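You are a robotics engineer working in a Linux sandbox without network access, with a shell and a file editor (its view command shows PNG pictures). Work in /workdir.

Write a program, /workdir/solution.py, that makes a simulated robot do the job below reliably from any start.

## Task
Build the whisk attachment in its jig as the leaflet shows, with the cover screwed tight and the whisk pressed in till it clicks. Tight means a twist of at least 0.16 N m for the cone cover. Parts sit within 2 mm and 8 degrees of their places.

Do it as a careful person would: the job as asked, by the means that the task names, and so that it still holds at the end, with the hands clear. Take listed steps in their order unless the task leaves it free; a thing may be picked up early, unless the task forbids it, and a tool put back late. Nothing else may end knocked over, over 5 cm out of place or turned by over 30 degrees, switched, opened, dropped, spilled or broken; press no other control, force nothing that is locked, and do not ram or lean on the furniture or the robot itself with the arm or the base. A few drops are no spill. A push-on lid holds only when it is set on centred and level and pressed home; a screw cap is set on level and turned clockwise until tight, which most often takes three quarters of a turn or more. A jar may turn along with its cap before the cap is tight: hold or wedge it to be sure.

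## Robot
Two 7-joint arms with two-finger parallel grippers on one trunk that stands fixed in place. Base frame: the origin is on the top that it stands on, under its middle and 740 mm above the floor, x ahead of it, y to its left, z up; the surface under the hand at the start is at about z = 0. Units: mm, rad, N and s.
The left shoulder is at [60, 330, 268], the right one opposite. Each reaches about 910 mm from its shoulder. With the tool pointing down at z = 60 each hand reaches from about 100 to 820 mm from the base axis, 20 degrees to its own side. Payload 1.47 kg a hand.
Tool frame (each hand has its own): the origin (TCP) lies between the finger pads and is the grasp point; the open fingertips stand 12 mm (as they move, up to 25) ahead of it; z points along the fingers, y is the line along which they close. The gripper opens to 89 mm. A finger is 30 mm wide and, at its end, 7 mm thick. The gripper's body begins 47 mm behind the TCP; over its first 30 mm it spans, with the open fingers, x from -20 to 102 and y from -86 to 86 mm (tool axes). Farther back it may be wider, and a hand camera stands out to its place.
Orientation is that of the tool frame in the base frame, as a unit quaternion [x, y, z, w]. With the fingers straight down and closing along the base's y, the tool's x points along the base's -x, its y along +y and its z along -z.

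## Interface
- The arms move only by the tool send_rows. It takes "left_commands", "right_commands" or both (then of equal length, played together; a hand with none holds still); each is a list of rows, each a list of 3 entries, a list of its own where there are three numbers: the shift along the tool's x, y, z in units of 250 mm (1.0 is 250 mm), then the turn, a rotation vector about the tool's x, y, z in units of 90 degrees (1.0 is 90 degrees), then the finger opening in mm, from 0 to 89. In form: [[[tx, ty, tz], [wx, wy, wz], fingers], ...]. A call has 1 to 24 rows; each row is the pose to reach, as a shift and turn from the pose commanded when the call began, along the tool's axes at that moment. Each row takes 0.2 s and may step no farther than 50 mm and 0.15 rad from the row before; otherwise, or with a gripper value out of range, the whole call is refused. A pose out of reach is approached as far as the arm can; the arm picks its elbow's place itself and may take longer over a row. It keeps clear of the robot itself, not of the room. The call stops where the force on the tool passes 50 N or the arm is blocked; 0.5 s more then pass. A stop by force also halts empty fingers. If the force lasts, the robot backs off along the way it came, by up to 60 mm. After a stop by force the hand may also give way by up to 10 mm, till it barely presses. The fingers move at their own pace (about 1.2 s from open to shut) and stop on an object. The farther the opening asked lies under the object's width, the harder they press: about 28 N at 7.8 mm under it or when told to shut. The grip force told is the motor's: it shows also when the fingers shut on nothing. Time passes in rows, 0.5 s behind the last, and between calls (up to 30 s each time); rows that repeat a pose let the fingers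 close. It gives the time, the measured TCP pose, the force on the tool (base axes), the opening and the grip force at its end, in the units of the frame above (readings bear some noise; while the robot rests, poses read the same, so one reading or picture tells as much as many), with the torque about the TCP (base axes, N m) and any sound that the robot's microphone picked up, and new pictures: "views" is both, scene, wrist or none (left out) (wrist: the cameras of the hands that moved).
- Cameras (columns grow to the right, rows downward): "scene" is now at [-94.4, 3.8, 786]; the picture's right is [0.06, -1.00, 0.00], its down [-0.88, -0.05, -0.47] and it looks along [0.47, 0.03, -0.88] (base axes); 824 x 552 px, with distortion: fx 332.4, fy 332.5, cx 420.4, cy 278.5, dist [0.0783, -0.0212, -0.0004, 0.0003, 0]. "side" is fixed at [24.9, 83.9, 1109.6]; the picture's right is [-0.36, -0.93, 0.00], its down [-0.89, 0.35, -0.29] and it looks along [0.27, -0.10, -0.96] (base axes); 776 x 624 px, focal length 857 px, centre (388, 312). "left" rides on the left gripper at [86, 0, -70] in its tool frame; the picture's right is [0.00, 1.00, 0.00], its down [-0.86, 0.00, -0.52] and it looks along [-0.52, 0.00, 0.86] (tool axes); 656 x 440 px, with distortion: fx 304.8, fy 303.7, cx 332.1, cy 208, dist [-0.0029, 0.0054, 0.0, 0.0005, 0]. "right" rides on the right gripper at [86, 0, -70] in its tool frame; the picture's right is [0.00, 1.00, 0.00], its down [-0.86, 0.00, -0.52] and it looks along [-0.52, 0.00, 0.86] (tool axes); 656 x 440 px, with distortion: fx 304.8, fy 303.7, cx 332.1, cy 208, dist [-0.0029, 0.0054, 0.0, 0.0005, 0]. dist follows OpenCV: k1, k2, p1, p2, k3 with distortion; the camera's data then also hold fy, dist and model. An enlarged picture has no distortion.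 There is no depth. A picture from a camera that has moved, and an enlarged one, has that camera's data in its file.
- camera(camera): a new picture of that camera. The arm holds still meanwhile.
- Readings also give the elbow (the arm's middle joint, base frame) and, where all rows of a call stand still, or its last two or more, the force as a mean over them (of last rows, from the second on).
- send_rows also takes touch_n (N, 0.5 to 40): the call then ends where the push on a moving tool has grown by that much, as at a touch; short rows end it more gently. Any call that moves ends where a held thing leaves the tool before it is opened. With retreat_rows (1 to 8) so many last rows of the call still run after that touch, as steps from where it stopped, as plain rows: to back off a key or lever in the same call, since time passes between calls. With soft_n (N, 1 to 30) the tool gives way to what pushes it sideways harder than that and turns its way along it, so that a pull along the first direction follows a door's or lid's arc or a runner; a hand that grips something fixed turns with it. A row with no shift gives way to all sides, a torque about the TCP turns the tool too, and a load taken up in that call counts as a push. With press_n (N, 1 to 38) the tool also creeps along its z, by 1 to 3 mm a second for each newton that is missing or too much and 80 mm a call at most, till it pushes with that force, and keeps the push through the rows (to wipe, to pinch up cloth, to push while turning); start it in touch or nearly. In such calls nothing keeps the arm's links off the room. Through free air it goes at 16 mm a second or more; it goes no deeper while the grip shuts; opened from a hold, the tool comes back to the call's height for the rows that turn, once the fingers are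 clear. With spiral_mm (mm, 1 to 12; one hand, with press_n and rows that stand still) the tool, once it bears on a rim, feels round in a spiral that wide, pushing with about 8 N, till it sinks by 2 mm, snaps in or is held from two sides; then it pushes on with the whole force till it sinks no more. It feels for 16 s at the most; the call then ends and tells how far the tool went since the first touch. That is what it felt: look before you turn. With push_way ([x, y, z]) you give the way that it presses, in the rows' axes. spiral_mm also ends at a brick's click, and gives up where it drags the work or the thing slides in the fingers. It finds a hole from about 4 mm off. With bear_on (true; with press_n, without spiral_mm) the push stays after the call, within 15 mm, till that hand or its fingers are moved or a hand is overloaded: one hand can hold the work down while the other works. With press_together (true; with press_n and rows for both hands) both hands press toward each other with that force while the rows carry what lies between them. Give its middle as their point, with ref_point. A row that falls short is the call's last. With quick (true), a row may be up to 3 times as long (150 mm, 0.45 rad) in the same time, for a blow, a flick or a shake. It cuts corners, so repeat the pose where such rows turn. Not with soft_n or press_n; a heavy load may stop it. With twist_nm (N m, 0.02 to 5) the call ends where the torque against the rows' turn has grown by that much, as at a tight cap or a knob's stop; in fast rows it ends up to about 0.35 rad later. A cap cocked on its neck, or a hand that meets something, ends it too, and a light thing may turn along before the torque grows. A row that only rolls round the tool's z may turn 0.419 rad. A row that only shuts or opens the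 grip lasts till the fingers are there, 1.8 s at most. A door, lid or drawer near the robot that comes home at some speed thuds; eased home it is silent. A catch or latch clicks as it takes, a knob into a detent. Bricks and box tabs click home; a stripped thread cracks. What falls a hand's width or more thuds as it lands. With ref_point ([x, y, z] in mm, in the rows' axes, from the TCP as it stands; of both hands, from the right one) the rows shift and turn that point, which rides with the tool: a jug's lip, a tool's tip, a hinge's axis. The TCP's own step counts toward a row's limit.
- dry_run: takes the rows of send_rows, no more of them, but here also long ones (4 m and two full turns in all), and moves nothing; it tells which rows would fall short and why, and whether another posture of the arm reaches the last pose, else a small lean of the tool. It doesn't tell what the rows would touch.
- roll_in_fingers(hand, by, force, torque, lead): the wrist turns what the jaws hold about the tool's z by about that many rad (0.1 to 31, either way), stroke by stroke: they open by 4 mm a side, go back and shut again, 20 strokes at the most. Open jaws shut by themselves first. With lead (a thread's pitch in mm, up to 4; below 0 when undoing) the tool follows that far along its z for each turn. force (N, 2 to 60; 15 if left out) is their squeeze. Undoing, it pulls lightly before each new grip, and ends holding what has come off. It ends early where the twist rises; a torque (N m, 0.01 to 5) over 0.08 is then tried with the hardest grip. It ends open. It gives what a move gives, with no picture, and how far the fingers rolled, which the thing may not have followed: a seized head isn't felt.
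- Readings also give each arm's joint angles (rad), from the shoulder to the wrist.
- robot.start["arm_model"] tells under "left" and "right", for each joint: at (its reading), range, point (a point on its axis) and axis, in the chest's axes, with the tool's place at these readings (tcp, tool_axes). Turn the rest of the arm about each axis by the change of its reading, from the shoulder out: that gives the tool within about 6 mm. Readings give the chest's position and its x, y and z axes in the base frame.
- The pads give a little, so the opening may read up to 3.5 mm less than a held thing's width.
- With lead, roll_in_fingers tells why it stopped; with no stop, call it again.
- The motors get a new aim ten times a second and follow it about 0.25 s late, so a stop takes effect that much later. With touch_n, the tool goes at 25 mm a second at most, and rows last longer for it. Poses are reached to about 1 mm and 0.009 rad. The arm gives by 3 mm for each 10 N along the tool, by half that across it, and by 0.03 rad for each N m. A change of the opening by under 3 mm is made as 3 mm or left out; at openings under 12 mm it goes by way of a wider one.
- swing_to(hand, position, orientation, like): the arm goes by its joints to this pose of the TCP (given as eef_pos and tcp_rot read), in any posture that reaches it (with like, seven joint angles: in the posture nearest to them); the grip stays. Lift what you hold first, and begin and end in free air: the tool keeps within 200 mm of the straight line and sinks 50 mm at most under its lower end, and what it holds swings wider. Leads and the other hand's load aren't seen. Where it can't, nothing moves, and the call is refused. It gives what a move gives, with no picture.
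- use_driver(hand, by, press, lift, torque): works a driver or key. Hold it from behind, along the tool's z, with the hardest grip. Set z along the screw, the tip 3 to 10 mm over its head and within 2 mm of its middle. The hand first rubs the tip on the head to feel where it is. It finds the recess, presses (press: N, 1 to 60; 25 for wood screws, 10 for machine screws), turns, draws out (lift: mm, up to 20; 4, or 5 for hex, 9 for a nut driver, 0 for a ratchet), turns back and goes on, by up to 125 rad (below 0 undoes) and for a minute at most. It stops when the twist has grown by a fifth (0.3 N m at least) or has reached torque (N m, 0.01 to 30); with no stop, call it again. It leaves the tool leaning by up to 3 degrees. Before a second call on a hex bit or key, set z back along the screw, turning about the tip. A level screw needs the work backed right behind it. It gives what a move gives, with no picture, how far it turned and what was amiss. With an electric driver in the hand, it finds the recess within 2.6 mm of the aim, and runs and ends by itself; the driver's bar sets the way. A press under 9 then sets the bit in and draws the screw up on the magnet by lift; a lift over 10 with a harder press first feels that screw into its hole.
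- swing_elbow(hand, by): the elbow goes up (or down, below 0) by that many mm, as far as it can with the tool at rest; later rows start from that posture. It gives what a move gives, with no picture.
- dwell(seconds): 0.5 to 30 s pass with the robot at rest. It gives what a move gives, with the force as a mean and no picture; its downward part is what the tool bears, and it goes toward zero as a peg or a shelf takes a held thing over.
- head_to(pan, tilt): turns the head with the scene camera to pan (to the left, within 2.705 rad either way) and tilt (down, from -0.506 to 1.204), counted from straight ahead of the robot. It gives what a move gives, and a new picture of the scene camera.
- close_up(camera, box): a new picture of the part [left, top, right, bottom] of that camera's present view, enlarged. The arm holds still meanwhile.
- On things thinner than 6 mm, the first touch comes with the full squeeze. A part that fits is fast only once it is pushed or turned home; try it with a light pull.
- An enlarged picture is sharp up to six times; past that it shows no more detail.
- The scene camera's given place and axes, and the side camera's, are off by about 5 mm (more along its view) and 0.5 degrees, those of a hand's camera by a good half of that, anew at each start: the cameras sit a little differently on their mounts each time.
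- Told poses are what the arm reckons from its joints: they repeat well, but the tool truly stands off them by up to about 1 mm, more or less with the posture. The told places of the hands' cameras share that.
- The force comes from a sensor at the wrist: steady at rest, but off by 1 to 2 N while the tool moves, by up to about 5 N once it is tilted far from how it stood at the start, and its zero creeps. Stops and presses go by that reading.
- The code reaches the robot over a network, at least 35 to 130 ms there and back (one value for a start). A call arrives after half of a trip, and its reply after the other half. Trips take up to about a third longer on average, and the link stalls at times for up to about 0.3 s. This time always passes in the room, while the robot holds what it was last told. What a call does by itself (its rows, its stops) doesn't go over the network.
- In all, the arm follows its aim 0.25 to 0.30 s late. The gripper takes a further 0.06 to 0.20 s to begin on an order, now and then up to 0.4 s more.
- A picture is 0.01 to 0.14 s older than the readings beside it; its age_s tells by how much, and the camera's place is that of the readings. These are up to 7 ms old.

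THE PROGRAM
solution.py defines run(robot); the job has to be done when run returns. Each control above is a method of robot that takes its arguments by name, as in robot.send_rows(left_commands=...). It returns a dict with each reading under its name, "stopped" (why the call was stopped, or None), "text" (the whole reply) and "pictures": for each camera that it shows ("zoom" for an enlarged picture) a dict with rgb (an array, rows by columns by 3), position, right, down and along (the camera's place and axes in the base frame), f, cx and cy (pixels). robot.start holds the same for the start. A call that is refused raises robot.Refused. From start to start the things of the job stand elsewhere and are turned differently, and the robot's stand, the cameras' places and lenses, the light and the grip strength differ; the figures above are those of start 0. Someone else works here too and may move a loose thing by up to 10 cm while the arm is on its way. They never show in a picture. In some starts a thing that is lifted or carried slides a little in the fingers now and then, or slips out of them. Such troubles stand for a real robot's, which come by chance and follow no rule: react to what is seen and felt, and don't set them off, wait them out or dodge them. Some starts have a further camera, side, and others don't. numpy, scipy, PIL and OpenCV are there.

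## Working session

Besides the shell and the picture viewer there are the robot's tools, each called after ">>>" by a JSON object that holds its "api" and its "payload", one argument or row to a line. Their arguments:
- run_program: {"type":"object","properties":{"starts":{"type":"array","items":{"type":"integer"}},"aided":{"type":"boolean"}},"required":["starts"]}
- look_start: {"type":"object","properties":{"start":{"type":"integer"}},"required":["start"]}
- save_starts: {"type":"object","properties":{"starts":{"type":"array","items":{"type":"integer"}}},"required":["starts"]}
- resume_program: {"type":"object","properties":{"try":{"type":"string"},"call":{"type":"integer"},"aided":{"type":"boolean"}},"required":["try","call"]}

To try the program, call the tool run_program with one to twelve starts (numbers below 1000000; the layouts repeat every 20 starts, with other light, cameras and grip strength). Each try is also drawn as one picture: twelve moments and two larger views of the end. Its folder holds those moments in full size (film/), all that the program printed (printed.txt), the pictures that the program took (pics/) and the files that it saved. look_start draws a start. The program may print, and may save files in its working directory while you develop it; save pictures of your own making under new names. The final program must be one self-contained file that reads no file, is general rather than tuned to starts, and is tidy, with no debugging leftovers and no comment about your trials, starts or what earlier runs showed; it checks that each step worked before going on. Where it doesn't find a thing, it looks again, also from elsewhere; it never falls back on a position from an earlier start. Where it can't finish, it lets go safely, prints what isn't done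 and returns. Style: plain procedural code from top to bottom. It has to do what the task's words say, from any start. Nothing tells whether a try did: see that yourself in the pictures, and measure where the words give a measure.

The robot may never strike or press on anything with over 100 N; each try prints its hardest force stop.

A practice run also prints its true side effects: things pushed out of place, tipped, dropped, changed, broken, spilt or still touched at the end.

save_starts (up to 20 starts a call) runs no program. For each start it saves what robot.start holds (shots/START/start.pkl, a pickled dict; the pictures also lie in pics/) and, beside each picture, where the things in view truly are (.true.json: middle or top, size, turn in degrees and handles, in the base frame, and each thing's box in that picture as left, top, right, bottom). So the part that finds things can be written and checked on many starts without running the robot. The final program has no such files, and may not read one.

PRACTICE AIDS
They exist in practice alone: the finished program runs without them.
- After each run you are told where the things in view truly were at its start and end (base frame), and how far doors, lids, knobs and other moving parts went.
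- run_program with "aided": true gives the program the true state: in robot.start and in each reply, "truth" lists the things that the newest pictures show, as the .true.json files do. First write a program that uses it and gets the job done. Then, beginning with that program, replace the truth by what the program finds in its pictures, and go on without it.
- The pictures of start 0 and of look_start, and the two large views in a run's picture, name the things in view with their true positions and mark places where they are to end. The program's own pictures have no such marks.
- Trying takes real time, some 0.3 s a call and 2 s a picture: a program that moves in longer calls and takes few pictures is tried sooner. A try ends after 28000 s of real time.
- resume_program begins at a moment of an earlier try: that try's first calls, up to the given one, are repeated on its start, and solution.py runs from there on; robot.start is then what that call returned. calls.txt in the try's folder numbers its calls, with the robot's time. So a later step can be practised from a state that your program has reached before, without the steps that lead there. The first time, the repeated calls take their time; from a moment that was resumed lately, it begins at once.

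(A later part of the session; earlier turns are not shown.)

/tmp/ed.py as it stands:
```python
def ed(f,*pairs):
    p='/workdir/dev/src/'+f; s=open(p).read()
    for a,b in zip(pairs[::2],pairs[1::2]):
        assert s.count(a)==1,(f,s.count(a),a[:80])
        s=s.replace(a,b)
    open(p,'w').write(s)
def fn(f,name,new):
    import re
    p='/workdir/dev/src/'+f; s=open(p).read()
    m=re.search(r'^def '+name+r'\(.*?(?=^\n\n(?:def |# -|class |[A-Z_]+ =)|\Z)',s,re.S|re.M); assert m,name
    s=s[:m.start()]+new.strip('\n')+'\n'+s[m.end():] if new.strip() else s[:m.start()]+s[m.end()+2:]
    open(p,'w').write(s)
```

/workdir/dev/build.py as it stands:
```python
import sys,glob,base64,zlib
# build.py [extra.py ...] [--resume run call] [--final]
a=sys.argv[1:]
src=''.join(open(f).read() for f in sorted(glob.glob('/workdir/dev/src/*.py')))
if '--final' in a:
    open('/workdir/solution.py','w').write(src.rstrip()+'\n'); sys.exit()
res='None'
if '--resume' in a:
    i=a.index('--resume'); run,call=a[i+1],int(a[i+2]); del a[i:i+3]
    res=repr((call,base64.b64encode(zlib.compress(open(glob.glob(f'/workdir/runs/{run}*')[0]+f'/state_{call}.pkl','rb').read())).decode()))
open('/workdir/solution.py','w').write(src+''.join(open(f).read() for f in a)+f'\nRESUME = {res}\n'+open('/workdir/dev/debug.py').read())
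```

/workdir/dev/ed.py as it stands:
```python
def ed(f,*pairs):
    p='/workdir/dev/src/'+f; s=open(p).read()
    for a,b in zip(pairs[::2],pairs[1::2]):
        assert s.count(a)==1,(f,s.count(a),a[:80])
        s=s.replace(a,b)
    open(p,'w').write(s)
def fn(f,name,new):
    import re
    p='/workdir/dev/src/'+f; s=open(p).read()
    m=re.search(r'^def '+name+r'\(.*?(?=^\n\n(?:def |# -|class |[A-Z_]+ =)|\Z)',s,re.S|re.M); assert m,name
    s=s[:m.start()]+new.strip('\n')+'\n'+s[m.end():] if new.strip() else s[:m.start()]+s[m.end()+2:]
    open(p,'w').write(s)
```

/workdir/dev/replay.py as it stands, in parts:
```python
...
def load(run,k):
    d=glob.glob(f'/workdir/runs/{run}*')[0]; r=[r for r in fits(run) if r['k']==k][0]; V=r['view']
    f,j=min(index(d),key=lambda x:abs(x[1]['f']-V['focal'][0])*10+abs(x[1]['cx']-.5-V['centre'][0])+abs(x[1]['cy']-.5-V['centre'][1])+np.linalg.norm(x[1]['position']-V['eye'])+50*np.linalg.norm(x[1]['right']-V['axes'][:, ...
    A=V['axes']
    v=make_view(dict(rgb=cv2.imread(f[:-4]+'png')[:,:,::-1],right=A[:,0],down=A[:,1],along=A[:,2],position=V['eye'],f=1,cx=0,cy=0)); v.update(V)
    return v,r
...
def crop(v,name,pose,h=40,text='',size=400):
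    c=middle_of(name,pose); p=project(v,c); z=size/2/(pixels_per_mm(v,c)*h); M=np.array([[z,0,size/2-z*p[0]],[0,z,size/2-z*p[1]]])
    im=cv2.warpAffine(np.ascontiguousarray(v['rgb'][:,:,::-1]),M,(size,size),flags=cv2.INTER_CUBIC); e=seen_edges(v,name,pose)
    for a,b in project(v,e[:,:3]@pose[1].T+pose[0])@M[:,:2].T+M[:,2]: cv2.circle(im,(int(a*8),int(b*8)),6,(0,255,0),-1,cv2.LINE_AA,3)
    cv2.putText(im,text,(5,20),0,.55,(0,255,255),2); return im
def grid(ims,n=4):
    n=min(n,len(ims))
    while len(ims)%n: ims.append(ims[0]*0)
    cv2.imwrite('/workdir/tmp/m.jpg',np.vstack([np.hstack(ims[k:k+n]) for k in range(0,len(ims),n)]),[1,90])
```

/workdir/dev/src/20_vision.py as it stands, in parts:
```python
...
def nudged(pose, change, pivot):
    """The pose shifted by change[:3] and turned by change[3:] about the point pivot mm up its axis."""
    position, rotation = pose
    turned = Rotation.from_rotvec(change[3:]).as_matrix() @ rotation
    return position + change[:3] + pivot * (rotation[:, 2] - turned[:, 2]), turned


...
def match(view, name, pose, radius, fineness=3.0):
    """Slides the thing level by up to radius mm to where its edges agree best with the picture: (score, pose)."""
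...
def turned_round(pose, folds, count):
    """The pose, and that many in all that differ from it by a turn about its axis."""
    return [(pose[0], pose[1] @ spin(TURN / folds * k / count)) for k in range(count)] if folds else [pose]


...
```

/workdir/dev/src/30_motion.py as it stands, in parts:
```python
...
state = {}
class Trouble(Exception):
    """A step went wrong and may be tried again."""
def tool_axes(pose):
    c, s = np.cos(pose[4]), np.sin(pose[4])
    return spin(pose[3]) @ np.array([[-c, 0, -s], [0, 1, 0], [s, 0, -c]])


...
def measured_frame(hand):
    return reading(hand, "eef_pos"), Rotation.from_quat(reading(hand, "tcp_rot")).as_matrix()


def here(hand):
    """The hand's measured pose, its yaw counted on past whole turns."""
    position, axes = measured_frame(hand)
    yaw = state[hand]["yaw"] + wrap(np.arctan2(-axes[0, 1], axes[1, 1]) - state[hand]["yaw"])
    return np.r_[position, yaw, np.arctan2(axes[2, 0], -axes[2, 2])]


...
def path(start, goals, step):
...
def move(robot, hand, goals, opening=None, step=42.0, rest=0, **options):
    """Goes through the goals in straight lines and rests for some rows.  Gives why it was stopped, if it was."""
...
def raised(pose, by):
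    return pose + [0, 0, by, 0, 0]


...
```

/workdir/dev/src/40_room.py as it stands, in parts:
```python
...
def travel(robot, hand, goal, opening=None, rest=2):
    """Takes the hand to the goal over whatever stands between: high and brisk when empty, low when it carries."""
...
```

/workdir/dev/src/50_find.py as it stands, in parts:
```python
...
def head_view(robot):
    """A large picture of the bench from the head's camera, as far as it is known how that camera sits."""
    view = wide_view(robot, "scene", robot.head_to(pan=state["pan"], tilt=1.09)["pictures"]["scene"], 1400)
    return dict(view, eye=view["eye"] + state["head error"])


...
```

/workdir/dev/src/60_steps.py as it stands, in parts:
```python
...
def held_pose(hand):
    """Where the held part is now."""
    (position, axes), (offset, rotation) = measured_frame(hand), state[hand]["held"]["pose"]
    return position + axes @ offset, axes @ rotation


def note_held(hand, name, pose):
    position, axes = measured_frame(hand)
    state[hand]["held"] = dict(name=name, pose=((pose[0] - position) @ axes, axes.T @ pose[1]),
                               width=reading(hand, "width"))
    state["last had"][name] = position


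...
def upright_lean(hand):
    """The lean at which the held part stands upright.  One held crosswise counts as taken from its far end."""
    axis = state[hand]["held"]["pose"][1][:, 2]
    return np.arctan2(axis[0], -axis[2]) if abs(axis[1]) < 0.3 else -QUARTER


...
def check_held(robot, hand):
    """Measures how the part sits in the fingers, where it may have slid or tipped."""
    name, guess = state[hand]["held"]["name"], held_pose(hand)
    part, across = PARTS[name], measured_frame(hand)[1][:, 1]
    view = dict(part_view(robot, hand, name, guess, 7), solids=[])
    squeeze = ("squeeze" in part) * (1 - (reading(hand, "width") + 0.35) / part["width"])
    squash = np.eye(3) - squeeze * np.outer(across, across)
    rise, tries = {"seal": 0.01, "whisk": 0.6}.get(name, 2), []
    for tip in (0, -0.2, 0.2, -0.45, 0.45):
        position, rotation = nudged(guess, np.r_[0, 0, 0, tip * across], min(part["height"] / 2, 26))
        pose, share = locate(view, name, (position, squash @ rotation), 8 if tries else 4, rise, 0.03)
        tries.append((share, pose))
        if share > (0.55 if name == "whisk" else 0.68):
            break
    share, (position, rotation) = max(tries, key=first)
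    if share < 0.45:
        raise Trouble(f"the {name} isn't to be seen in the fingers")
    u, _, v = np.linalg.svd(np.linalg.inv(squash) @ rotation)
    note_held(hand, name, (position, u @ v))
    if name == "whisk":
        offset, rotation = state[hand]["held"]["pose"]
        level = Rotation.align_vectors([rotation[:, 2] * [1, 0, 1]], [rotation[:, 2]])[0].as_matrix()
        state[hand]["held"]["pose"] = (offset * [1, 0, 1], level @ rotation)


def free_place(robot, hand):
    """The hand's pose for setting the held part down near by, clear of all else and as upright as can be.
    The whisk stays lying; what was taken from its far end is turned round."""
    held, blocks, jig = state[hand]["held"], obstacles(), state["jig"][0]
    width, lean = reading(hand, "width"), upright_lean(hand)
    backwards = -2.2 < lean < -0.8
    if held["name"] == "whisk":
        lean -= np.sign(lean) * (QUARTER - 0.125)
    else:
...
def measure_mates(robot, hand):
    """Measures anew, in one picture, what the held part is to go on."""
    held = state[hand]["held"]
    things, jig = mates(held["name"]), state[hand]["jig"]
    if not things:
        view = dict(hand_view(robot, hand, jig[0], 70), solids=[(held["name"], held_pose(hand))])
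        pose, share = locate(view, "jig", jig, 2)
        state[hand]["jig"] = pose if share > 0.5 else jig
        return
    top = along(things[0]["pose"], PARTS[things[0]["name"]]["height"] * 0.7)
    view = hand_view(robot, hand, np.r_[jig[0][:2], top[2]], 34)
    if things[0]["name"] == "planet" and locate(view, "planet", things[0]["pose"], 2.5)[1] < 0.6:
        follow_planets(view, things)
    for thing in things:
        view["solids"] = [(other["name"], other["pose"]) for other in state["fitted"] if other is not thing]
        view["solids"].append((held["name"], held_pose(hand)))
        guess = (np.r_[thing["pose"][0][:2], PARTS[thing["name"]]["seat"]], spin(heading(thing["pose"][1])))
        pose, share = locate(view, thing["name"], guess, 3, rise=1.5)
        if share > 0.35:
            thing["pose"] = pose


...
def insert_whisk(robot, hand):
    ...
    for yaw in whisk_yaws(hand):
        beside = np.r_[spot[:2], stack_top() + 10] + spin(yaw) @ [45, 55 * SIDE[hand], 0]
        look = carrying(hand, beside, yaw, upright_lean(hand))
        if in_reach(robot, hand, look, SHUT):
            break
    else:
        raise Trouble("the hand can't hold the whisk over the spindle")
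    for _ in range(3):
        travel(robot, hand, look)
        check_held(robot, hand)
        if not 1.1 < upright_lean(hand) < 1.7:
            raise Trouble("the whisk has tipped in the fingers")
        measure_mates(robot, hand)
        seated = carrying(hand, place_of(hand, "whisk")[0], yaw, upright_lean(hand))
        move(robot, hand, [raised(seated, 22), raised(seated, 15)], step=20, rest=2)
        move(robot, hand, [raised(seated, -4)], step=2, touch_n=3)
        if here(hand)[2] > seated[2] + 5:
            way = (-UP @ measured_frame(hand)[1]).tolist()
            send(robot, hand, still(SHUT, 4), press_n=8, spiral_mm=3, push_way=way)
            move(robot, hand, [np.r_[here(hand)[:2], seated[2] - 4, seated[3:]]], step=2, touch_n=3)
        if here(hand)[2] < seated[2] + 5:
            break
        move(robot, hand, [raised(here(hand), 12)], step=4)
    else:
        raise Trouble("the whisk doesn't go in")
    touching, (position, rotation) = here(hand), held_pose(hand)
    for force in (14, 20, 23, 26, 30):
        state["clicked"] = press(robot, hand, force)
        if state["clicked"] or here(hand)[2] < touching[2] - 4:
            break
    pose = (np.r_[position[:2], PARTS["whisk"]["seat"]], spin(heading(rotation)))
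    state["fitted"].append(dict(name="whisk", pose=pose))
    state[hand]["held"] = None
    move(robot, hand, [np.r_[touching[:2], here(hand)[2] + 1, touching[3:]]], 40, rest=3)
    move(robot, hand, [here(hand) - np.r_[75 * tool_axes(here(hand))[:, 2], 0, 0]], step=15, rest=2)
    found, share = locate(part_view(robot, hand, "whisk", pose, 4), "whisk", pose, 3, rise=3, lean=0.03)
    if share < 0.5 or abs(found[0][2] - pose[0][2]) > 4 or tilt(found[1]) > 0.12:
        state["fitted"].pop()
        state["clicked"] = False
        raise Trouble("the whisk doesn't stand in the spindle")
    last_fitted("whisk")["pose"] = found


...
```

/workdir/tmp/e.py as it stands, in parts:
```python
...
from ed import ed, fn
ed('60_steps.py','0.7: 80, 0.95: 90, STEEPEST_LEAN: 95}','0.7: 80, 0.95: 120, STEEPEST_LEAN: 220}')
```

>>> {"api": "run_program", "payload": {
  "starts": [221,222,226,228,229,230]
}}

```text
start 221: the program ran to its end; ended at 104 s after 55 calls; force stops 0; side effects: wg whisk is still touched; picture: runs/052_start221/film.png
truly, at the start (base frame, mm): gearbox cup middle [363.0, 392.0, 12.0], turned 92.0 degrees; wide bush middle [269.0, 265.0, 4.0], turned 97.0 degrees; sun pinion middle [277.0, -167.0, 15.0], turned -82.0 degrees; planet carrier middle [450.0, 150.0, 11.0], turned 101.0 degrees; planet gear middle [277.0, 204.0, 5.0], turned -97.0 degrees; planet gear middle [286.0, 149.0, 5.0], turned -78.0 degrees; planet gear middle [327.0, 172.0, 5.0], turned -171.0 degrees; ring gear middle [474.0, 73.0, 9.0], turned 127.0 degrees; output spindle middle [146.0, 172.0, 20.0], turned 132.0 degrees; spacer middle [292.0, -28.0, 4.0], turned 6.0 degrees; spindle bearing middle [287.0, 52.0, 4.0], turned -168.0 degrees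; cone cover middle [341.0, 225.0, 26.0], turned 2.0 degrees; splash seal middle [185.0, -17.0, 4.0], turned -27.0 degrees; balloon whisk middle [459.0, -20.0, 15.0], turned 106.0 degrees; leaflet middle [624.0, 70.0, 133.0], turned -90.0 degrees; whisk holder middle [450.0, -150.0, 8.0], turned -90.0 degrees
truly, at the end (base frame, mm): gearbox cup middle [363.0, 392.0, 12.0], turned 92.0 degrees; wide bush middle [269.0, 265.0, 4.0], turned 97.0 degrees; sun pinion middle [277.0, -167.0, 15.0], turned -82.0 degrees; planet carrier middle [450.0, 150.0, 11.0], turned 101.0 degrees; planet gear middle [277.0, 204.0, 5.0], turned -97.0 degrees; planet gear middle [286.0, 149.0, 5.0], turned -78.0 degrees; planet gear middle [327.0, 172.0, 5.0], turned -171.0 degrees; ring gear middle [474.0, 73.0, 9.0], turned 127.0 degrees; output spindle middle [146.0, 172.0, 20.0], turned 132.0 degrees; spacer middle [292.0, -28.0, 4.0], turned 6.0 degrees; spindle bearing middle [287.0, 52.0, 4.0], turned -168.0 degrees; cone cover middle [341.0, 225.0, 26.0], turned 2.0 degrees; splash seal middle [185.0, -17.0, 4.0], turned -27.0 degrees; balloon whisk middle [322.0, 90.0, 176.0], turned 116.0 degrees; leaflet middle [624.0, 70.0, 133.0], turned -90.0 degrees; whisk holder middle [450.0, -150.0, 8.0], turned -90.0 degrees

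start 222: the program ran to its end; ended at 92 s after 55 calls; force stops 0; side effects: wg whisk is still touched; picture: runs/052_start222/film.png
truly, at the start (base frame, mm): gearbox cup middle [198.0, 217.0, 12.0], turned -90.0 degrees; wide bush middle [186.0, 54.0, 4.0], turned 87.0 degrees; sun pinion middle [272.0, 46.0, 15.0], turned -145.0 degrees; planet carrier middle [451.0, 190.0, 11.0], turned 77.0 degrees; planet gear middle [460.0, 117.0, 5.0], turned -28.0 degrees; planet gear middle [473.0, -49.0, 5.0], turned -128.0 degrees; planet gear middle [279.0, -63.0, 5.0], turned 38.0 degrees; ring gear middle [296.0, 257.0, 9.0], turned -164.0 degrees; output spindle middle [217.0, -174.0, 20.0], turned 88.0 degrees; spacer middle [459.0, 81.0, 4.0], turned 24.0 degrees; spindle bearing middle [362.0, -97.0, 4.0], turned 165.0 degrees; cone cover middle [355.0, 355.0, 26.0], turned 147.0 degrees; splash seal middle [125.0, 242.0, 4.0], turned 154.0 degrees; balloon whisk middle [339.0, -204.0, 15.0], turned 165.0 degrees; leaflet middle [632.0, 13.0, 133.0], turned -90.0 degrees; whisk holder middle [450.0, -200.0, 8.0], turned -90.0 degrees
truly, at the end (base frame, mm): gearbox cup middle [198.0, 217.0, 12.0], turned -90.0 degrees; wide bush middle [186.0, 54.0, 4.0], turned 87.0 degrees; sun pinion middle [272.0, 46.0, 15.0], turned -145.0 degrees; planet carrier middle [451.0, 190.0, 11.0], turned 77.0 degrees; planet gear middle [460.0, 117.0, 5.0], turned -28.0 degrees; planet gear middle [473.0, -49.0, 5.0], turned -128.0 degrees; planet gear middle [279.0, -63.0, 5.0], turned 38.0 degrees; ring gear middle [296.0, 257.0, 9.0], turned -164.0 degrees; output spindle middle [217.0, -174.0, 20.0], turned 88.0 degrees; spacer middle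 [459.0, 81.0, 4.0], turned 24.0 degrees; spindle bearing middle [362.0, -97.0, 4.0], turned 165.0 degrees; cone cover middle [355.0, 355.0, 26.0], turned 147.0 degrees; splash seal middle [125.0, 242.0, 4.0], turned 154.0 degrees; balloon whisk middle [326.0, -46.0, 176.0], turned -112.0 degrees; whisk holder middle [450.0, -200.0, 8.0], turned -90.0 degrees; leaflet middle [632.0, 13.0, 133.0], turned -90.0 degrees

start 226: the program ran to its end; ended at 94 s after 54 calls; force stops 0; side effects: wg whisk is still touched; picture: runs/052_start226/film.png
truly, at the start (base frame, mm): gearbox cup middle [463.0, -12.0, 12.0], turned -10.0 degrees; wide bush middle [330.0, 74.0, 4.0], turned -147.0 degrees; sun pinion middle [335.0, -328.0, 15.0], turned -140.0 degrees; planet carrier middle [290.0, 163.0, 11.0], turned 115.0 degrees; planet gear middle [266.0, -223.0, 5.0], turned -23.0 degrees; planet gear middle [133.0, -233.0, 5.0], turned -29.0 degrees; planet gear middle [522.0, -315.0, 5.0], turned -168.0 degrees; ring gear middle [433.0, 254.0, 9.0], turned -4.0 degrees; output spindle middle [471.0, -91.0, 20.0], turned -23.0 degrees; spacer middle [127.0, -47.0, 4.0], turned -160.0 degrees; spindle bearing middle [388.0, -430.0, 4.0], turned -160.0 degrees; cone cover middle [472.0, 161.0, 26.0], turned 19.0 degrees; splash seal middle [219.0, 55.0, 4.0], turned -59.0 degrees; balloon whisk middle [308.0, -145.0, 15.0], turned -162.0 degrees; whisk holder middle [450.0, -300.0, 8.0], turned -90.0 degrees; leaflet middle [624.0, -80.0, 133.0], turned -90.0 degrees
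truly, at the end (base frame, mm): gearbox cup middle [463.0, -12.0, 12.0], turned -10.0 degrees; wide bush middle [330.0, 74.0, 4.0], turned -147.0 degrees; sun pinion middle [335.0, -328.0, 15.0], turned -140.0 degrees; planet carrier middle [290.0, 163.0, 11.0], turned 115.0 degrees; planet gear middle [266.0, -223.0, 5.0], turned -23.0 degrees; planet gear middle [133.0, -233.0, 5.0], turned -29.0 degrees; planet gear middle [522.0, -315.0, 5.0], turned -168.0 degrees; ring gear middle [433.0, 254.0, 9.0], turned -4.0 degrees; output spindle middle [471.0, -91.0, 20.0], turned -23.0 degrees; spacer middle [127.0, -47.0, 4.0], turned -160.0 degrees; spindle bearing middle [388.0, -430.0, 4.0], turned -160.0 degrees; cone cover middle [472.0, 161.0, 26.0], turned 19.0 degrees; splash seal middle [219.0, 55.0, 4.0], turned -59.0 degrees; balloon whisk middle [319.0, -136.0, 175.0], turned -166.0 degrees; whisk holder middle [450.0, -300.0, 8.0], turned -90.0 degrees; leaflet middle [624.0, -80.0, 133.0], turned -90.0 degrees

start 228: the program ran to its end; ended at 97 s after 40 calls; force stops 0; side effects: wg whisk is still touched; picture: runs/052_start228/film.png
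truly, at the start (base frame, mm): gearbox cup middle [119.0, 112.0, 12.0], turned 118.0 degrees; wide bush middle [255.0, 61.0, 4.0], turned 73.0 degrees; sun pinion middle [468.0, 93.0, 15.0], turned -116.0 degrees; planet carrier middle [252.0, 401.0, 11.0], turned 81.0 degrees; planet gear middle [365.0, -53.0, 5.0], turned 168.0 degrees; planet gear middle [425.0, -59.0, 5.0], turned 98.0 degrees; planet gear middle [235.0, -5.0, 5.0], turned 91.0 degrees; ring gear middle [219.0, 231.0, 9.0], turned 88.0 degrees; output spindle middle [359.0, -157.0, 20.0], turned 48.0 degrees; spacer middle [447.0, -256.0, 4.0], turned -22.0 degrees; spindle bearing middle [302.0, -108.0, 4.0], turned 28.0 degrees; cone cover middle [448.0, 335.0, 26.0], turned 33.0 degrees; splash seal middle [237.0, 168.0, 4.0], turned 34.0 degrees; balloon whisk middle [490.0, -271.0, 16.0], turned 71.0 degrees; whisk holder middle [450.0, -150.0, 8.0], turned -90.0 degrees; leaflet middle [625.0, 123.0, 133.0], turned -90.0 degrees
truly, at the end (base frame, mm): gearbox cup middle [119.0, 112.0, 12.0], turned 118.0 degrees; wide bush middle [255.0, 61.0, 4.0], turned 73.0 degrees; sun pinion middle [468.0, 93.0, 15.0], turned -116.0 degrees; planet carrier middle [252.0, 401.0, 11.0], turned 81.0 degrees; planet gear middle [365.0, -53.0, 5.0], turned 168.0 degrees; planet gear middle [425.0, -59.0, 5.0], turned 98.0 degrees; planet gear middle [235.0, -5.0, 5.0], turned 91.0 degrees; ring gear middle [219.0, 231.0, 9.0], turned 88.0 degrees; output spindle middle [359.0, -157.0, 20.0], turned 48.0 degrees; spacer middle [447.0, -256.0, 4.0], turned -22.0 degrees; spindle bearing middle [302.0, -108.0, 4.0], turned 28.0 degrees; cone cover middle [448.0, 335.0, 26.0], turned 33.0 degrees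; splash seal middle [237.0, 168.0, 4.0], turned 34.0 degrees; balloon whisk middle [490.0, -271.0, 16.0], turned 77.0 degrees; whisk holder middle [450.0, -150.0, 8.0], turned -90.0 degrees; leaflet middle [625.0, 123.0, 133.0], turned -90.0 degrees
skip whisk

start 229: the program ran to its end; ended at 111 s after 59 calls; force stops 0; side effects: wg whisk is still touched; picture: runs/052_start229/film.png
truly, at the start (base frame, mm): gearbox cup middle [155.0, 119.0, 12.0], turned -63.0 degrees; wide bush middle [174.0, 20.0, 4.0], turned -74.0 degrees; sun pinion middle [303.0, -72.0, 15.0], turned -90.0 degrees; planet carrier middle [358.0, -32.0, 11.0], turned -136.0 degrees; planet gear middle [542.0, -292.0, 5.0], turned 134.0 degrees; planet gear middle [504.0, -175.0, 5.0], turned 159.0 degrees; planet gear middle [510.0, -124.0, 5.0], turned -125.0 degrees; ring gear middle [178.0, -139.0, 9.0], turned 148.0 degrees; output spindle middle [385.0, -269.0, 20.0], turned -55.0 degrees; spacer middle [253.0, -159.0, 4.0], turned -21.0 degrees; spindle bearing middle [490.0, -259.0, 4.0], turned 12.0 degrees; cone cover middle [242.0, -24.0, 26.0], turned 12.0 degrees; splash seal middle [334.0, -202.0, 4.0], turned 31.0 degrees; balloon whisk middle [400.0, -467.0, 16.0], turned 25.0 degrees; leaflet middle [523.0, 69.0, 133.0], turned -46.0 degrees; whisk holder middle [601.0, -247.0, 8.0], turned -45.0 degrees
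truly, at the end (base frame, mm): gearbox cup middle [155.0, 119.0, 12.0], turned -63.0 degrees; wide bush middle [174.0, 20.0, 4.0], turned -74.0 degrees; sun pinion middle [303.0, -72.0, 15.0], turned -90.0 degrees; planet carrier middle [358.0, -32.0, 11.0], turned -136.0 degrees; planet gear middle [542.0, -292.0, 5.0], turned 134.0 degrees; planet gear middle [504.0, -175.0, 5.0], turned 159.0 degrees; planet gear middle [510.0, -124.0, 5.0], turned -125.0 degrees; ring gear middle [178.0, -139.0, 9.0], turned 148.0 degrees; output spindle middle [385.0, -269.0, 20.0], turned -55.0 degrees; spacer middle [253.0, -159.0, 4.0], turned -21.0 degrees; spindle bearing middle [490.0, -259.0, 4.0], turned 12.0 degrees; cone cover middle [242.0, -24.0, 26.0], turned 12.0 degrees; splash seal middle [334.0, -202.0, 4.0], turned 31.0 degrees; balloon whisk middle [375.0, -218.0, 176.0], turned -68.0 degrees; whisk holder middle [601.0, -247.0, 8.0], turned -45.0 degrees; leaflet middle [523.0, 69.0, 133.0], turned -46.0 degrees

start 230: the program ran to its end; ended at 101 s after 54 calls; force stops 0; side effects: wg whisk is still touched; picture: runs/052_start230/film.png
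truly, at the start (base frame, mm): gearbox cup middle [399.0, 214.0, 12.0], turned -34.0 degrees; wide bush middle [442.0, 142.0, 4.0], turned 47.0 degrees; sun pinion middle [273.0, -71.0, 15.0], turned 57.0 degrees; planet carrier middle [207.0, -87.0, 11.0], turned 55.0 degrees; planet gear middle [384.0, -241.0, 5.0], turned -5.0 degrees; planet gear middle [332.0, 108.0, 5.0], turned -155.0 degrees; planet gear middle [481.0, 52.0, 5.0], turned -88.0 degrees; ring gear middle [169.0, -3.0, 9.0], turned -115.0 degrees; output spindle middle [214.0, 217.0, 20.0], turned 97.0 degrees; spacer middle [229.0, 107.0, 4.0], turned 29.0 degrees; spindle bearing middle [359.0, -331.0, 4.0], turned 94.0 degrees; cone cover middle [294.0, 189.0, 26.0], turned 48.0 degrees; splash seal middle [351.0, 355.0, 4.0], turned 8.0 degrees; balloon whisk middle [399.0, -85.0, 15.0], turned -103.0 degrees; leaflet middle [615.0, 8.0, 133.0], turned -90.0 degrees; whisk holder middle [450.0, -200.0, 8.0], turned -90.0 degrees
truly, at the end (base frame, mm): gearbox cup middle [399.0, 214.0, 12.0], turned -34.0 degrees; wide bush middle [442.0, 142.0, 4.0], turned 47.0 degrees; sun pinion middle [273.0, -71.0, 15.0], turned 57.0 degrees; planet carrier middle [207.0, -87.0, 11.0], turned 55.0 degrees; planet gear middle [384.0, -241.0, 5.0], turned -5.0 degrees; planet gear middle [332.0, 108.0, 5.0], turned -155.0 degrees; planet gear middle [481.0, 52.0, 5.0], turned -88.0 degrees; ring gear middle [169.0, -3.0, 9.0], turned -115.0 degrees; output spindle middle [214.0, 217.0, 20.0], turned 97.0 degrees; spacer middle [229.0, 107.0, 4.0], turned 29.0 degrees; spindle bearing middle [359.0, -331.0, 4.0], turned 94.0 degrees; cone cover middle [294.0, 189.0, 26.0], turned 48.0 degrees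; splash seal middle [351.0, 355.0, 4.0], turned 8.0 degrees; balloon whisk middle [326.0, -46.0, 178.0], turned -67.0 degrees; whisk holder middle [450.0, -200.0, 8.0], turned -90.0 degrees; leaflet middle [615.0, 8.0, 133.0], turned -90.0 degrees
```

```bash
cd /workdir; export OMP_NUM_THREADS=1; cat > tmp/mk.py <<'E'
import sys; sys.path.insert(0,'dev')
from replay import *
v,r=load('049_start224',117)
s=pickle.load(open('runs/049_start224/state_282.pkl','rb')); s['head error']=s.pop('head_error')*[1,1,0]
s['loose']=[]; s['right']['yaw']=np.radians(-69); s['right']['opening']=0.0
s['guess']=r['pose']
pickle.dump(s,open('runs/049_start224/state_293.pkl','wb'))
E
python tmp/mk.py; cat > tmp/wres.py <<'E'

def resumed(robot):
    state["readings"] = robot.start
    note_held("right", "whisk", state["guess"])
    v = head_view(robot)
    pickle.dump(dict(view={q: w for q, w in v.items() if q not in ('image', 'fields')}, guess=held_pose("right"), frame=measured_frame("right")), open('head_0.pkl', 'wb'))
E
python dev/build.py tmp/wres.py --resume 049_start224 293; sed -n 292,296p runs/049_start224/calls.txt | cut -c1-150
```

```text
292 550.8 s send_rows
293 553.3 s send_rows
294 553.3 s close_up
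295 553.5 s close_up
296 556.7 s send_rows
```

>>> {"api": "resume_program", "payload": {
  "try": "049_start224",
  "call": 293
}}

```text
start 224: the program ran to its end; ended at 556 s after 7 calls; force stops 0; side effects: wg whisk is still touched; picture: runs/053_start224/film.png
truly, at the start (base frame, mm): gearbox cup middle [347.0, 148.0, 12.0], turned 20.0 degrees; wide bush middle [79.0, -54.0, 4.0], turned 122.0 degrees; sun pinion middle [486.0, 22.0, 15.0], turned 110.0 degrees; planet carrier middle [189.0, 107.0, 11.0], turned 114.0 degrees; planet gear middle [460.0, 90.0, 5.0], turned -77.0 degrees; planet gear middle [481.0, -45.0, 5.0], turned -23.0 degrees; planet gear middle [240.0, 78.0, 5.0], turned 87.0 degrees; ring gear middle [347.0, 235.0, 9.0], turned 40.0 degrees; output spindle middle [508.0, -326.0, 20.0], turned -31.0 degrees; spacer middle [184.0, -185.0, 4.0], turned 111.0 degrees; spindle bearing middle [560.0, -259.0, 4.0], turned -54.0 degrees; cone cover middle [244.0, 341.0, 26.0], turned -173.0 degrees; splash seal middle [269.0, 22.0, 4.0], turned -100.0 degrees; balloon whisk middle [405.0, -142.0, 15.0], turned 137.0 degrees; whisk holder middle [431.0, -222.0, 8.0], turned -88.0 degrees; leaflet middle [624.0, 20.0, 133.0], turned -90.0 degrees
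truly, at the end (base frame, mm): gearbox cup middle [380.0, 0.0, 20.0], turned 89.0 degrees; wide bush middle [380.0, 0.0, 28.0], turned -82.0 degrees; sun pinion middle [380.0, 0.0, 32.0], turned 101.0 degrees; planet carrier middle [380.0, 0.0, 40.0], turned 114.0 degrees; planet gear middle [391.0, -8.0, 42.0], turned -90.0 degrees; planet gear middle [382.0, 13.0, 42.0], turned -62.0 degrees; planet gear middle [368.0, -5.0, 42.0], turned 115.0 degrees; ring gear middle [380.0, 0.0, 38.0], turned 36.0 degrees; output spindle middle [381.0, 0.0, 67.0], turned -6.0 degrees; spacer middle [381.0, 0.0, 59.0], turned 142.0 degrees; spindle bearing middle [380.0, 0.0, 67.0], turned 159.0 degrees; cone cover middle [380.0, 0.0, 50.0], turned -142.0 degrees; splash seal middle [381.0, 0.0, 80.0], turned -109.0 degrees; balloon whisk middle [332.0, -26.0, 143.0], turned -102.0 degrees; whisk holder middle [431.0, -222.0, 8.0], turned -88.0 degrees; leaflet middle [624.0, 20.0, 133.0], turned -90.0 degrees
```

```bash
cd /workdir; export OMP_NUM_THREADS=1; cat > tmp/w5.py <<'E'
import sys,re; sys.path.insert(0,'dev')
from replay import *
tips=np.arange(-1.6,1.61,0.1)
ims=[]
for f in sorted(glob.glob('runs/05[23]*/head_*.pkl')):
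    d=pickle.load(open(f,'rb')); v=d['view']; v['image']=cv2.GaussianBlur(16*np.sqrt(v['rgb'].astype(np.float32)+4),(0,0),1.0)
    guess=d['guess']; across=d['frame'][1][:,1]
    t0=time.process_time(); sc=[];ps=[]
    for tip in tips:
        pose=nudged(guess,np.r_[0,0,0,tip*across],26)
        s,p=max((match(v,'whisk',p,10,1.6) for p in turned_round(pose,8,4)),key=first)
        sc.append(s); ps.append(p)
    b=int(np.argmax(sc))
    print(f[5:17],' '.join(f'{s*100:2.0f}'+('*' if i==b else '') for i,s in enumerate(sc)),f'{time.process_time()-t0:.1f}s')
    ims.append(crop(v,'whisk',ps[b],110,f'{tips[b]:.2f} {sc[b]:.2f}',330))
grid(ims,4)
E
python tmp/w5.py
```

```text
052_start221 15 17 19 18 20 19 19 17 15 16 12 13 10 14 20 25 34* 25 24 19 16 16 16 15 12  9  8  8  8 13 13 13 14 1.1s
052_start221 18 18 19 18 18 19 19 20 20 19 18 11 12 13 10 18 34* 18 20 16 17 15 14 13 14 14 13 14 14 13 14 17 19 1.0s
052_start222 14 20 18 19 19 17 16 16 15 15 15 14 13 13 21 25 34* 25 20 20 14 15 13 12 11  9  9 11 14 12 14 13 18 1.1s
052_start222 19 17 19 18 18 18 18 18 17 15 16 17 16 15 14 20 37* 25 20 17 17 16 14 13 13 15 13 12 14 13 15 17 19 1.0s
052_start226 16 15 16 20 20 16 14 14 14  7  7 10 12 18 20 27 36* 25 24 24 20 17 15 14 13 12 10 11  9 13 13 14 17 1.0s
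052_start226 21 21 19 19 17 17 17 17 17 14 14 10 11 11 14 24 41* 25 19 17 16 22 18 13 13 13 15 15 12 11 13 15 20 1.0s
052_start229 10  9 13 14 12 12 13 10  8 10 12 12 10 14 19 27 38* 30 22 20 18 16 15 16 14 16 15 15 14 15 17 16 18 0.9s
052_start229 11 11 14 13 12  9  6  7  6  6  7  6  9 17 19 28 37* 31 26 21 20 18 20 17 14 12 11 15 14 16 15 16 16 0.9s
052_start230 16 19 20 21 19 21 19 16 15 16 15 12 11 14 15 22 32* 26 22 19 15 16 13 13 12 10 11 11 13 12 13 14 14 1.0s
052_start230 23 21 20 19 18 18 19 19 19 18 18 16 15 14 17 24 41* 26 24 19 19 20 19 17 12 12 12 12 12 14 13 16 18 1.0s
053_start224 16 15 16 20 22 26 27 35 38* 30 22 17 19 16 11  6  4  5  9 10  9 10 11 11 11 11  9 11 13 14 17 17 20 1.0s
```

View /workdir/tmp/m.jpg

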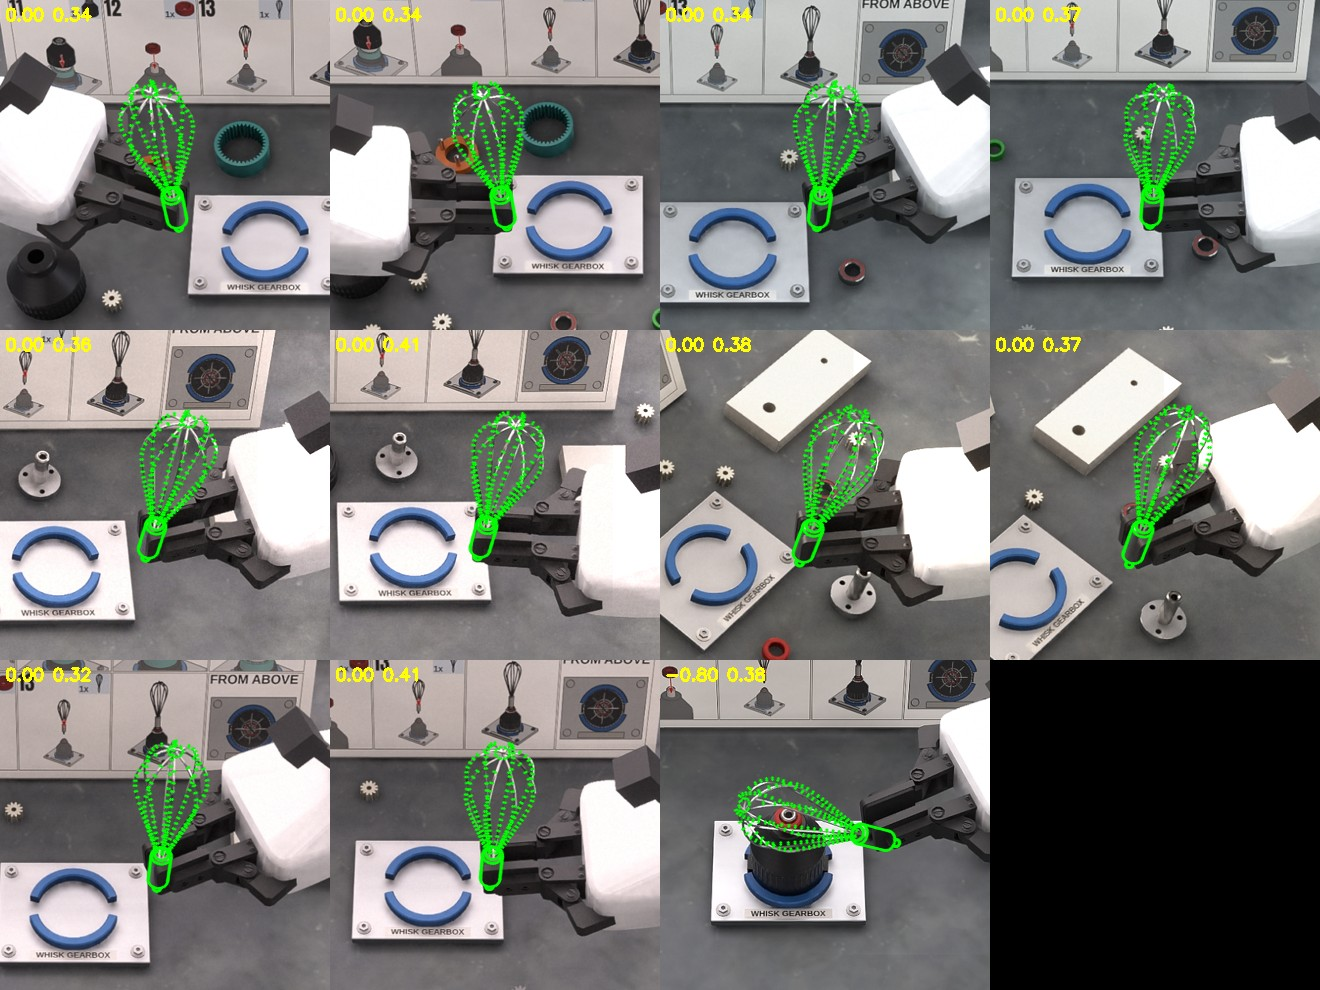

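```bash
cd /workdir; export OMP_NUM_THREADS=1; python - <<'E'
import sys; sys.path.insert(0,'dev')
from ed import *
ed('60_steps.py','''    for tip in (0, -0.2, 0.2, -0.45, 0.45):
''','''    for tip in np.array([0, -0.2, 0.2, -0.45, 0.45]) * (0.1 if name == "whisk" else 1):
''',
'''def free_place(robot, hand):''','''def check_whisk(robot, hand):
    """Looks from the side, with the head's camera, whether the whisk has tipped in the fingers."""
    view, guess, across = head_view(robot), held_pose(hand), measured_frame(hand)[1][:, 1]
    score, pose = max((match(view, "whisk", turned, 12, 1.6) for tip in np.arange(-2.2, 2.2, 0.05)
                       for turned in turned_round(nudged(guess, np.r_[0, 0, 0, tip * across], 26), 8, 4)), key=first)
    if score > 0.26 and pose[1][:, 2] @ guess[1][:, 2] < np.cos(0.12):
        note_held(hand, "whisk", pose)
        raise Trouble("the whisk has tipped in the fingers")


def free_place(robot, hand):''',
'''        travel(robot, hand, look)
        check_held(robot, hand)
        if not 1.1 < upright_lean(hand) < 1.7:
            raise Trouble("the whisk has tipped in the fingers")
''','''        travel(robot, hand, look)
        check_whisk(robot, hand)
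        check_held(robot, hand)
''',
'''        raise Trouble("the whisk doesn't go in")
''','''        raise Trouble("the whisk doesn't go in")
    check_whisk(robot, hand)
''',
'''    move(robot, hand, [here(hand) - np.r_[75 * tool_axes(here(hand))[:, 2], 0, 0]], step=15, rest=2)
''','''    clear = raised(touching, 4)
    move(robot, hand, [clear, clear, clear - np.r_[75 * tool_axes(clear)[:, 2], 0, 0]], step=15, rest=2)
''')
E
cat > tmp/m1.py <<'E'
import re,glob,collections
res=collections.defaultdict(list)
for f in sorted(glob.glob('runs/04[3-9]*/log.txt')):
    on=False; calls=collections.OrderedDict(); held=None
    def flush():
        cs=list(calls.values())
        if len(cs)>=2:
            best={}
            for n,s in cs[1]: best[n]=max(best.get(n,0),s)
            res[cs[0][0][0]].append((max(best.values()),f[5:17]))
    for l in open(f):
        if '>>' in l or 'TROUBLE' in l:
            if on: flush()
            on='line_up' in l or 'insert_whisk' in l; calls=collections.OrderedDict()
        m=re.match(r'\[(\d+)\]   fit (\d+) ([a-z ]+) \S+ \S+ \S+ y.* s (\S+)',l)
        if on and m: calls.setdefault(m[1],[]).append((m[3],float(m[4])))
for k,v in res.items(): print(k,len(v),sorted(v)[:4])
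E
python tmp/m1.py
```

```text
seal 77 [(0.52, '049_start227'), (0.85, '044_start167'), (0.88, '043_start128'), (0.88, '047_start209')]
cup 44 [(0.86, '044_start165'), (0.89, '047_start208'), (0.9, '044_start162'), (0.91, '048_start205')]
bush 42 [(0.7, '048_start207'), (0.71, '049_start225'), (0.73, '044_start162'), (0.73, '044_start171')]
sun pinion 41 [(0.81, '044_start163'), (0.82, '049_start229'), (0.83, '047_start201'), (0.83, '048_start215')]
carrier 42 [(0.47, '049_start224'), (0.48, '048_start210'), (0.49, '044_start161'), (0.49, '048_start214')]
planet 150 [(0.78, '048_start205'), (0.79, '048_start205'), (0.8, '048_start205'), (0.8, '048_start205')]
ring gear 36 [(0.91, '044_start178'), (0.91, '049_start229'), (0.91, '049_start231'), (0.92, '044_start161')]
spindle 40 [(0.38, '047_start213'), (0.41, '047_start213'), (0.43, '047_start213'), (0.47, '047_start213')]
spacer 36 [(0.82, '048_start219'), (0.83, '049_start231'), (0.84, '049_start228'), (0.84, '049_start229')]
bearing 36 [(0.79, '047_start201'), (0.82, '048_start219'), (0.82, '049_start229'), (0.82, '049_start231')]
cover 37 [(0.78, '044_start171'), (0.78, '047_start201'), (0.78, '048_start207'), (0.78, '048_start207')]
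whisk 39 [(0.08, '049_start224'), (0.09, '049_start224'), (0.15, '049_start224'), (0.91, '047_start208')]
```

```bash
cd /workdir; export OMP_NUM_THREADS=1; python - <<'E'
import sys; sys.path.insert(0,'dev')
from ed import *
ed('60_steps.py','''    for thing in things:
        view["solids"] = [(other["name"], other["pose"]) for other in state["fitted"] if other is not thing]
''','''    seen = False
    for thing in things:
        view["solids"] = [(other["name"], other["pose"]) for other in state["fitted"] if other is not thing]
''','''        if share > 0.35:
            thing["pose"] = pose
''','''        seen = seen or share > 0.25
        if share > 0.35:
            thing["pose"] = pose
    if not seen:
        raise Trouble(f"the {things[0]['name']} isn't in its place")
''')
E
cat dev/t_close.py dev/t_gear.py; sed -n 22,87p dev/src/10_models.py; grep -v "srch\|send\|swin\|head\|dry" runs/049_start223/log.txt | grep -v "   fit" | sed -n 14,70p | cut -c1-220
```

```text
exec(open('/workdir/dev/replay.py').read())
cases=[('034_start140',50),('034_start142',34),('034_start150',27),('034_start150',31),('034_start151',43),('034_start151',58),('034_start156',54),('034_start145',51),('034_start144',41),('034_start144',967),('034_start150',787),('034_start155',970),('034_start155',805),('034_start156',213),('034_start150',170),('034_start141',110),('034_start156',119),('034_start156',121)]
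state.update(fitted=[],loose=[]); ims=[]
for run,k in cases:
    v,r=load(run,k); name=r['name']; c=middle_of(name,r['out']); t=time.time()
    spot=np.r_[c[:2],76 if k in(119,121) else 0]
    m,p=search_closely(v,name,[spot],14); print(run,k,name,round(m,2),P_(p),round(time.time()-t,1))
    ims.append(crop(v,name,p,PARTS[name]['radius']+15,f"{run[-3:]} {k} {m:.2f} t{np.degrees(tilt(p[1])):.0f}",260))
grid(ims,6)
exec(open('/workdir/dev/replay.py').read())
state.update(fitted=[],loose=[]); ims=[]
for run,call,name,ks,best in pickle.load(open('/workdir/tmp/cases.pkl','rb')):
    v,r=load(run,best); r0=[x for x in fits(run) if x['k']==ks[0]][0]
    spot,radius,_=r0['a']
    m,p=search_closely(v,name,[spot],radius); print(run,call,name,round(m,2),P_(p))
    ims.append(crop(v,name,p,PARTS[name]['radius']+10,f"{run[-3:]} {call} {m:.2f} t{np.degrees(tilt(p[1])):.0f}",220))
grid(ims,7)
PIN_SPOTS = [PIN_CIRCLE * np.array([np.cos(a), np.sin(a), 0]) for a in np.arange(3) * TURN / 3]


def toothed(count, flank, z):
    """Outline of a gear's face; flank lists (radius, half width) from root to tip."""
    side = [(r, -w / r) for r, w in flank] + [(r, w / r) for r, w in flank[::-1]]
    ring = [(r * np.cos(a + k * TURN / count), r * np.sin(a + k * TURN / count), z)
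            for k in range(count) for r, a in side]
    return ring + ring[:1]


def hoop(centre, radius, z):
    return [(centre[0] + radius * np.cos(a), centre[1] + radius * np.sin(a), z) for a in np.linspace(0, TURN, 17)]


def teeth(bottom, top):
    """The edges of a small gear's teeth as they show from the side."""
    faces = [toothed(12, GEAR_FLANK, z) for z in (bottom, top)]
    return faces + [[a, b] for a, b in zip(*faces) if np.hypot(a[0], a[1]) > 7]


def lug(x):
    root = 28.2 * np.sign(x)
    return [[(root, 7, 10.4), (x, 7, 10.4), (x, -7, 10.4), (root, -7, 10.4)],
            [(x, 7, 10.4), (x, 7, 0), (x, -7, 0), (x, -7, 10.4)]]


def washer(bore, outer, height, inner_bevel, outer_bevel, foot):
    return [(bore, foot), (outer, foot), (outer, height - outer_bevel), (outer - outer_bevel, height),
            (bore + inner_bevel, height), (bore, height - inner_bevel)]


GEAR_FLANK = [(5.35, 1.16), (6.45, 1.0), (7.72, 0.37)]
PIN = [(0, 7.4), (2, 7.4), (2, 21.25), (0.8, 22.5), (0, 22.5)]
WIRE_RADIUS = 0.6
WIRE = [(4.4, 50), (18.1, 99), (22.4, 118), (22.7, 128), (19.8, 139), (14.6, 149), (8.7, 155.5), (0, 158.5)]

# profile: (radius, height) round the section; rims: those of its corners that show as circles (all, if left out);
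# sides: those of its edges that show as outlines; lines: further edges; fallen: all that, if it differs from the
# side; folds: turns that look alike (0: round); bulk: (radius, top) of stacked cylinders that hold it.
SHAPES = {
    "cup": dict(profile=[(6.75, 0.5), (28.9, 0.5), (28.9, 14.0), (26.2, 14.3), (26.2, 23), (25.4, 24), (24.1, 24),
                         (23.5, 23.4), (23.5, 20.6), (10.95, 20.6), (10.1, 19.8), (10.1, 15.7), (6.75, 15.7)],
                rims=[0, 1, 2, 5, 6, 8, 9, 10, 11, 12], sides=[1], lines=lug(32.4) + lug(-32.4), folds=2,
                bulk=[(33, 10.5), (29, 14), (26.3, 24)]),
    "bush": dict(profile=washer(5.22, 10, 9, 0.8, 0.8, 0.85), sides=[1], folds=0, bulk=[(10, 9)]),
    "sun pinion": dict(profile=[(0, 0), (4.9, 0), (4.9, 15), (7.6, 15), (7.6, 19), (5.35, 19), (5.35, 29), (0, 29)],
                       rims=[1, 3], sides=[1, 3], lines=[toothed(12, GEAR_FLANK, 29)], folds=12,
                       fallen=dict(profile=[(0, 0), (4.1, 0), (4.9, 0.8), (4.9, 15), (7.6, 15), (7.6, 19), (7, 19),
                                            (7, 29), (0, 29)], rims=[1, 2, 3, 4, 5], sides=[2, 4], lines=teeth(19, 29)),
                       bulk=[(5, 15), (7.7, 29)]),
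    "carrier": dict(profile=[(10.45, 0.4), (18.35, 0.4), (18.35, 7.1), (18.05, 7.4), (10.45, 7.4)], rims=[0, 1, 2, 4],
                    sides=[1], pins=True, folds=3, bulk=[(18.4, 7.4), (15.3, 22.5)]),
    "planet": dict(profile=[(2.25, 0), (5.35, 0), (5.35, 10.25), (2.25, 10.25)], rims=[3],
                   lines=[toothed(12, GEAR_FLANK, 10.25)], folds=12, bulk=[(7.7, 10.25)],
                   fallen=dict(profile=[(2.25, 0), (7, 0), (7, 10.25), (2.25, 10.25)], rims=[0, 3],
                               lines=teeth(0, 10.25))),
    "ring gear": dict(profile=[(21, 0), (23.35, 0), (23.35, 18), (21, 18)], rims=[1, 2], sides=[1],
                      lines=[toothed(36, [(18.6, 1.28), (19.8, 0.83), (21, 0.25)], 18)], folds=36,
                      fallen=dict(profile=[(19.5, 0), (23.35, 0), (23.35, 18), (19.5, 18)], sides=[1]),
                      bulk=[(23.4, 18)]),
    "spindle": dict(profile=[(0, 0), (18.35, 0), (18.35, 7.2), (17.95, 7.6), (6, 7.6), (6, 39.6), (5, 40.6),
                             (4, 40.6), (2.8, 39.3), (2.8, 30), (0, 30)], sides=[1, 4],
                    lines=[hoop(spot, 2.4, 7.6) for spot in PIN_SPOTS], folds=3, bulk=[(18.4, 7.6), (6, 40.6)]),
    "spacer": dict(profile=[(6.3, 0), (9, 0), (9, 8), (7.05, 8), (6.3, 7.25)], sides=[1], folds=0, bulk=[(9, 8)]),
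    "bearing": dict(profile=[(6.3, 0.4), (11, 0.4), (11, 7.5), (10.5, 8), (9.6, 8), (7.7, 8), (6.85, 8), (6.3, 7.45)],
[97] MARK 2 fitted
[97] >> take sun pinion
[105] >> line_up right 0
[115] MARK 3 fitted
[115] >> take carrier
[120] >> line_up right 0
[130] MARK 4 fitted
[130] >> take planet
[138] >> line_up left 0
[139] TROUBLE the planet slipped out of the fingers
[139] MARK trouble
[139] >> survey
[151] NOTED 34s whisk 386 446 T83; cover 98 53; spindle 255 153; ring gear 290 234; bearing 136 -261; planet 336 118; seal 376 295; planet 215 -173; spacer 380 -15; planet 405 406 T91 MISSING []
[151] >> take planet
[156] >> line_up left 0
[166] MARK 5 fitted
[166] >> take planet
[173] >> line_up right 0
[183] MARK 6 fitted
[183] >> take planet
[191] >> put_down left
[198] MARK 6 fitted
[198] >> take planet
[201] TROUBLE the planet isn't where it was seen
[201] MARK trouble
[201] >> survey
[213] NOTED 29s whisk 459 452 T83; cover 98 53; spindle 255 153; ring gear 290 234; bearing 136 -261; seal 376 295; spacer 380 -15; planet 424 70 T53 MISSING []
[213] >> take planet
[225] TROUBLE the fingers have no room at the planet
[225] MARK trouble
[225] >> survey
[238] NOTED 33s whisk 459 452 T83; cover 98 53; spindle 255 153; ring gear 290 234; bearing 136 -261; seal 376 295; spacer 380 -15; planet 424 70 T54 MISSING []
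[238] >> take planet
[243] TROUBLE the planet isn't where it was seen
[243] MARK trouble
[243] >> survey
[255] NOTED 30s whisk 459 452 T83; cover 98 53; spindle 255 153; ring gear 290 234; bearing 136 -261; seal 376 295; spacer 380 -15 MISSING ['planet']
[255] >> look_in_place planet
[259] >> look_closely planet
[269] MARK 6 fitted
[269] >> take planet
[286] TROUBLE the fingers have no room at the planet
[286] MARK trouble
[286] >> survey
[299] NOTED 30s whisk 459 452 T83; cover 98 53; spindle 255 153; ring gear 290 234; bearing 136 -261; seal 376 295; spacer 380 -15; planet 240 -51 T82 MISSING []
[299] >> take planet
[302] TROUBLE no hand reaches the planet
[302] MARK trouble
```

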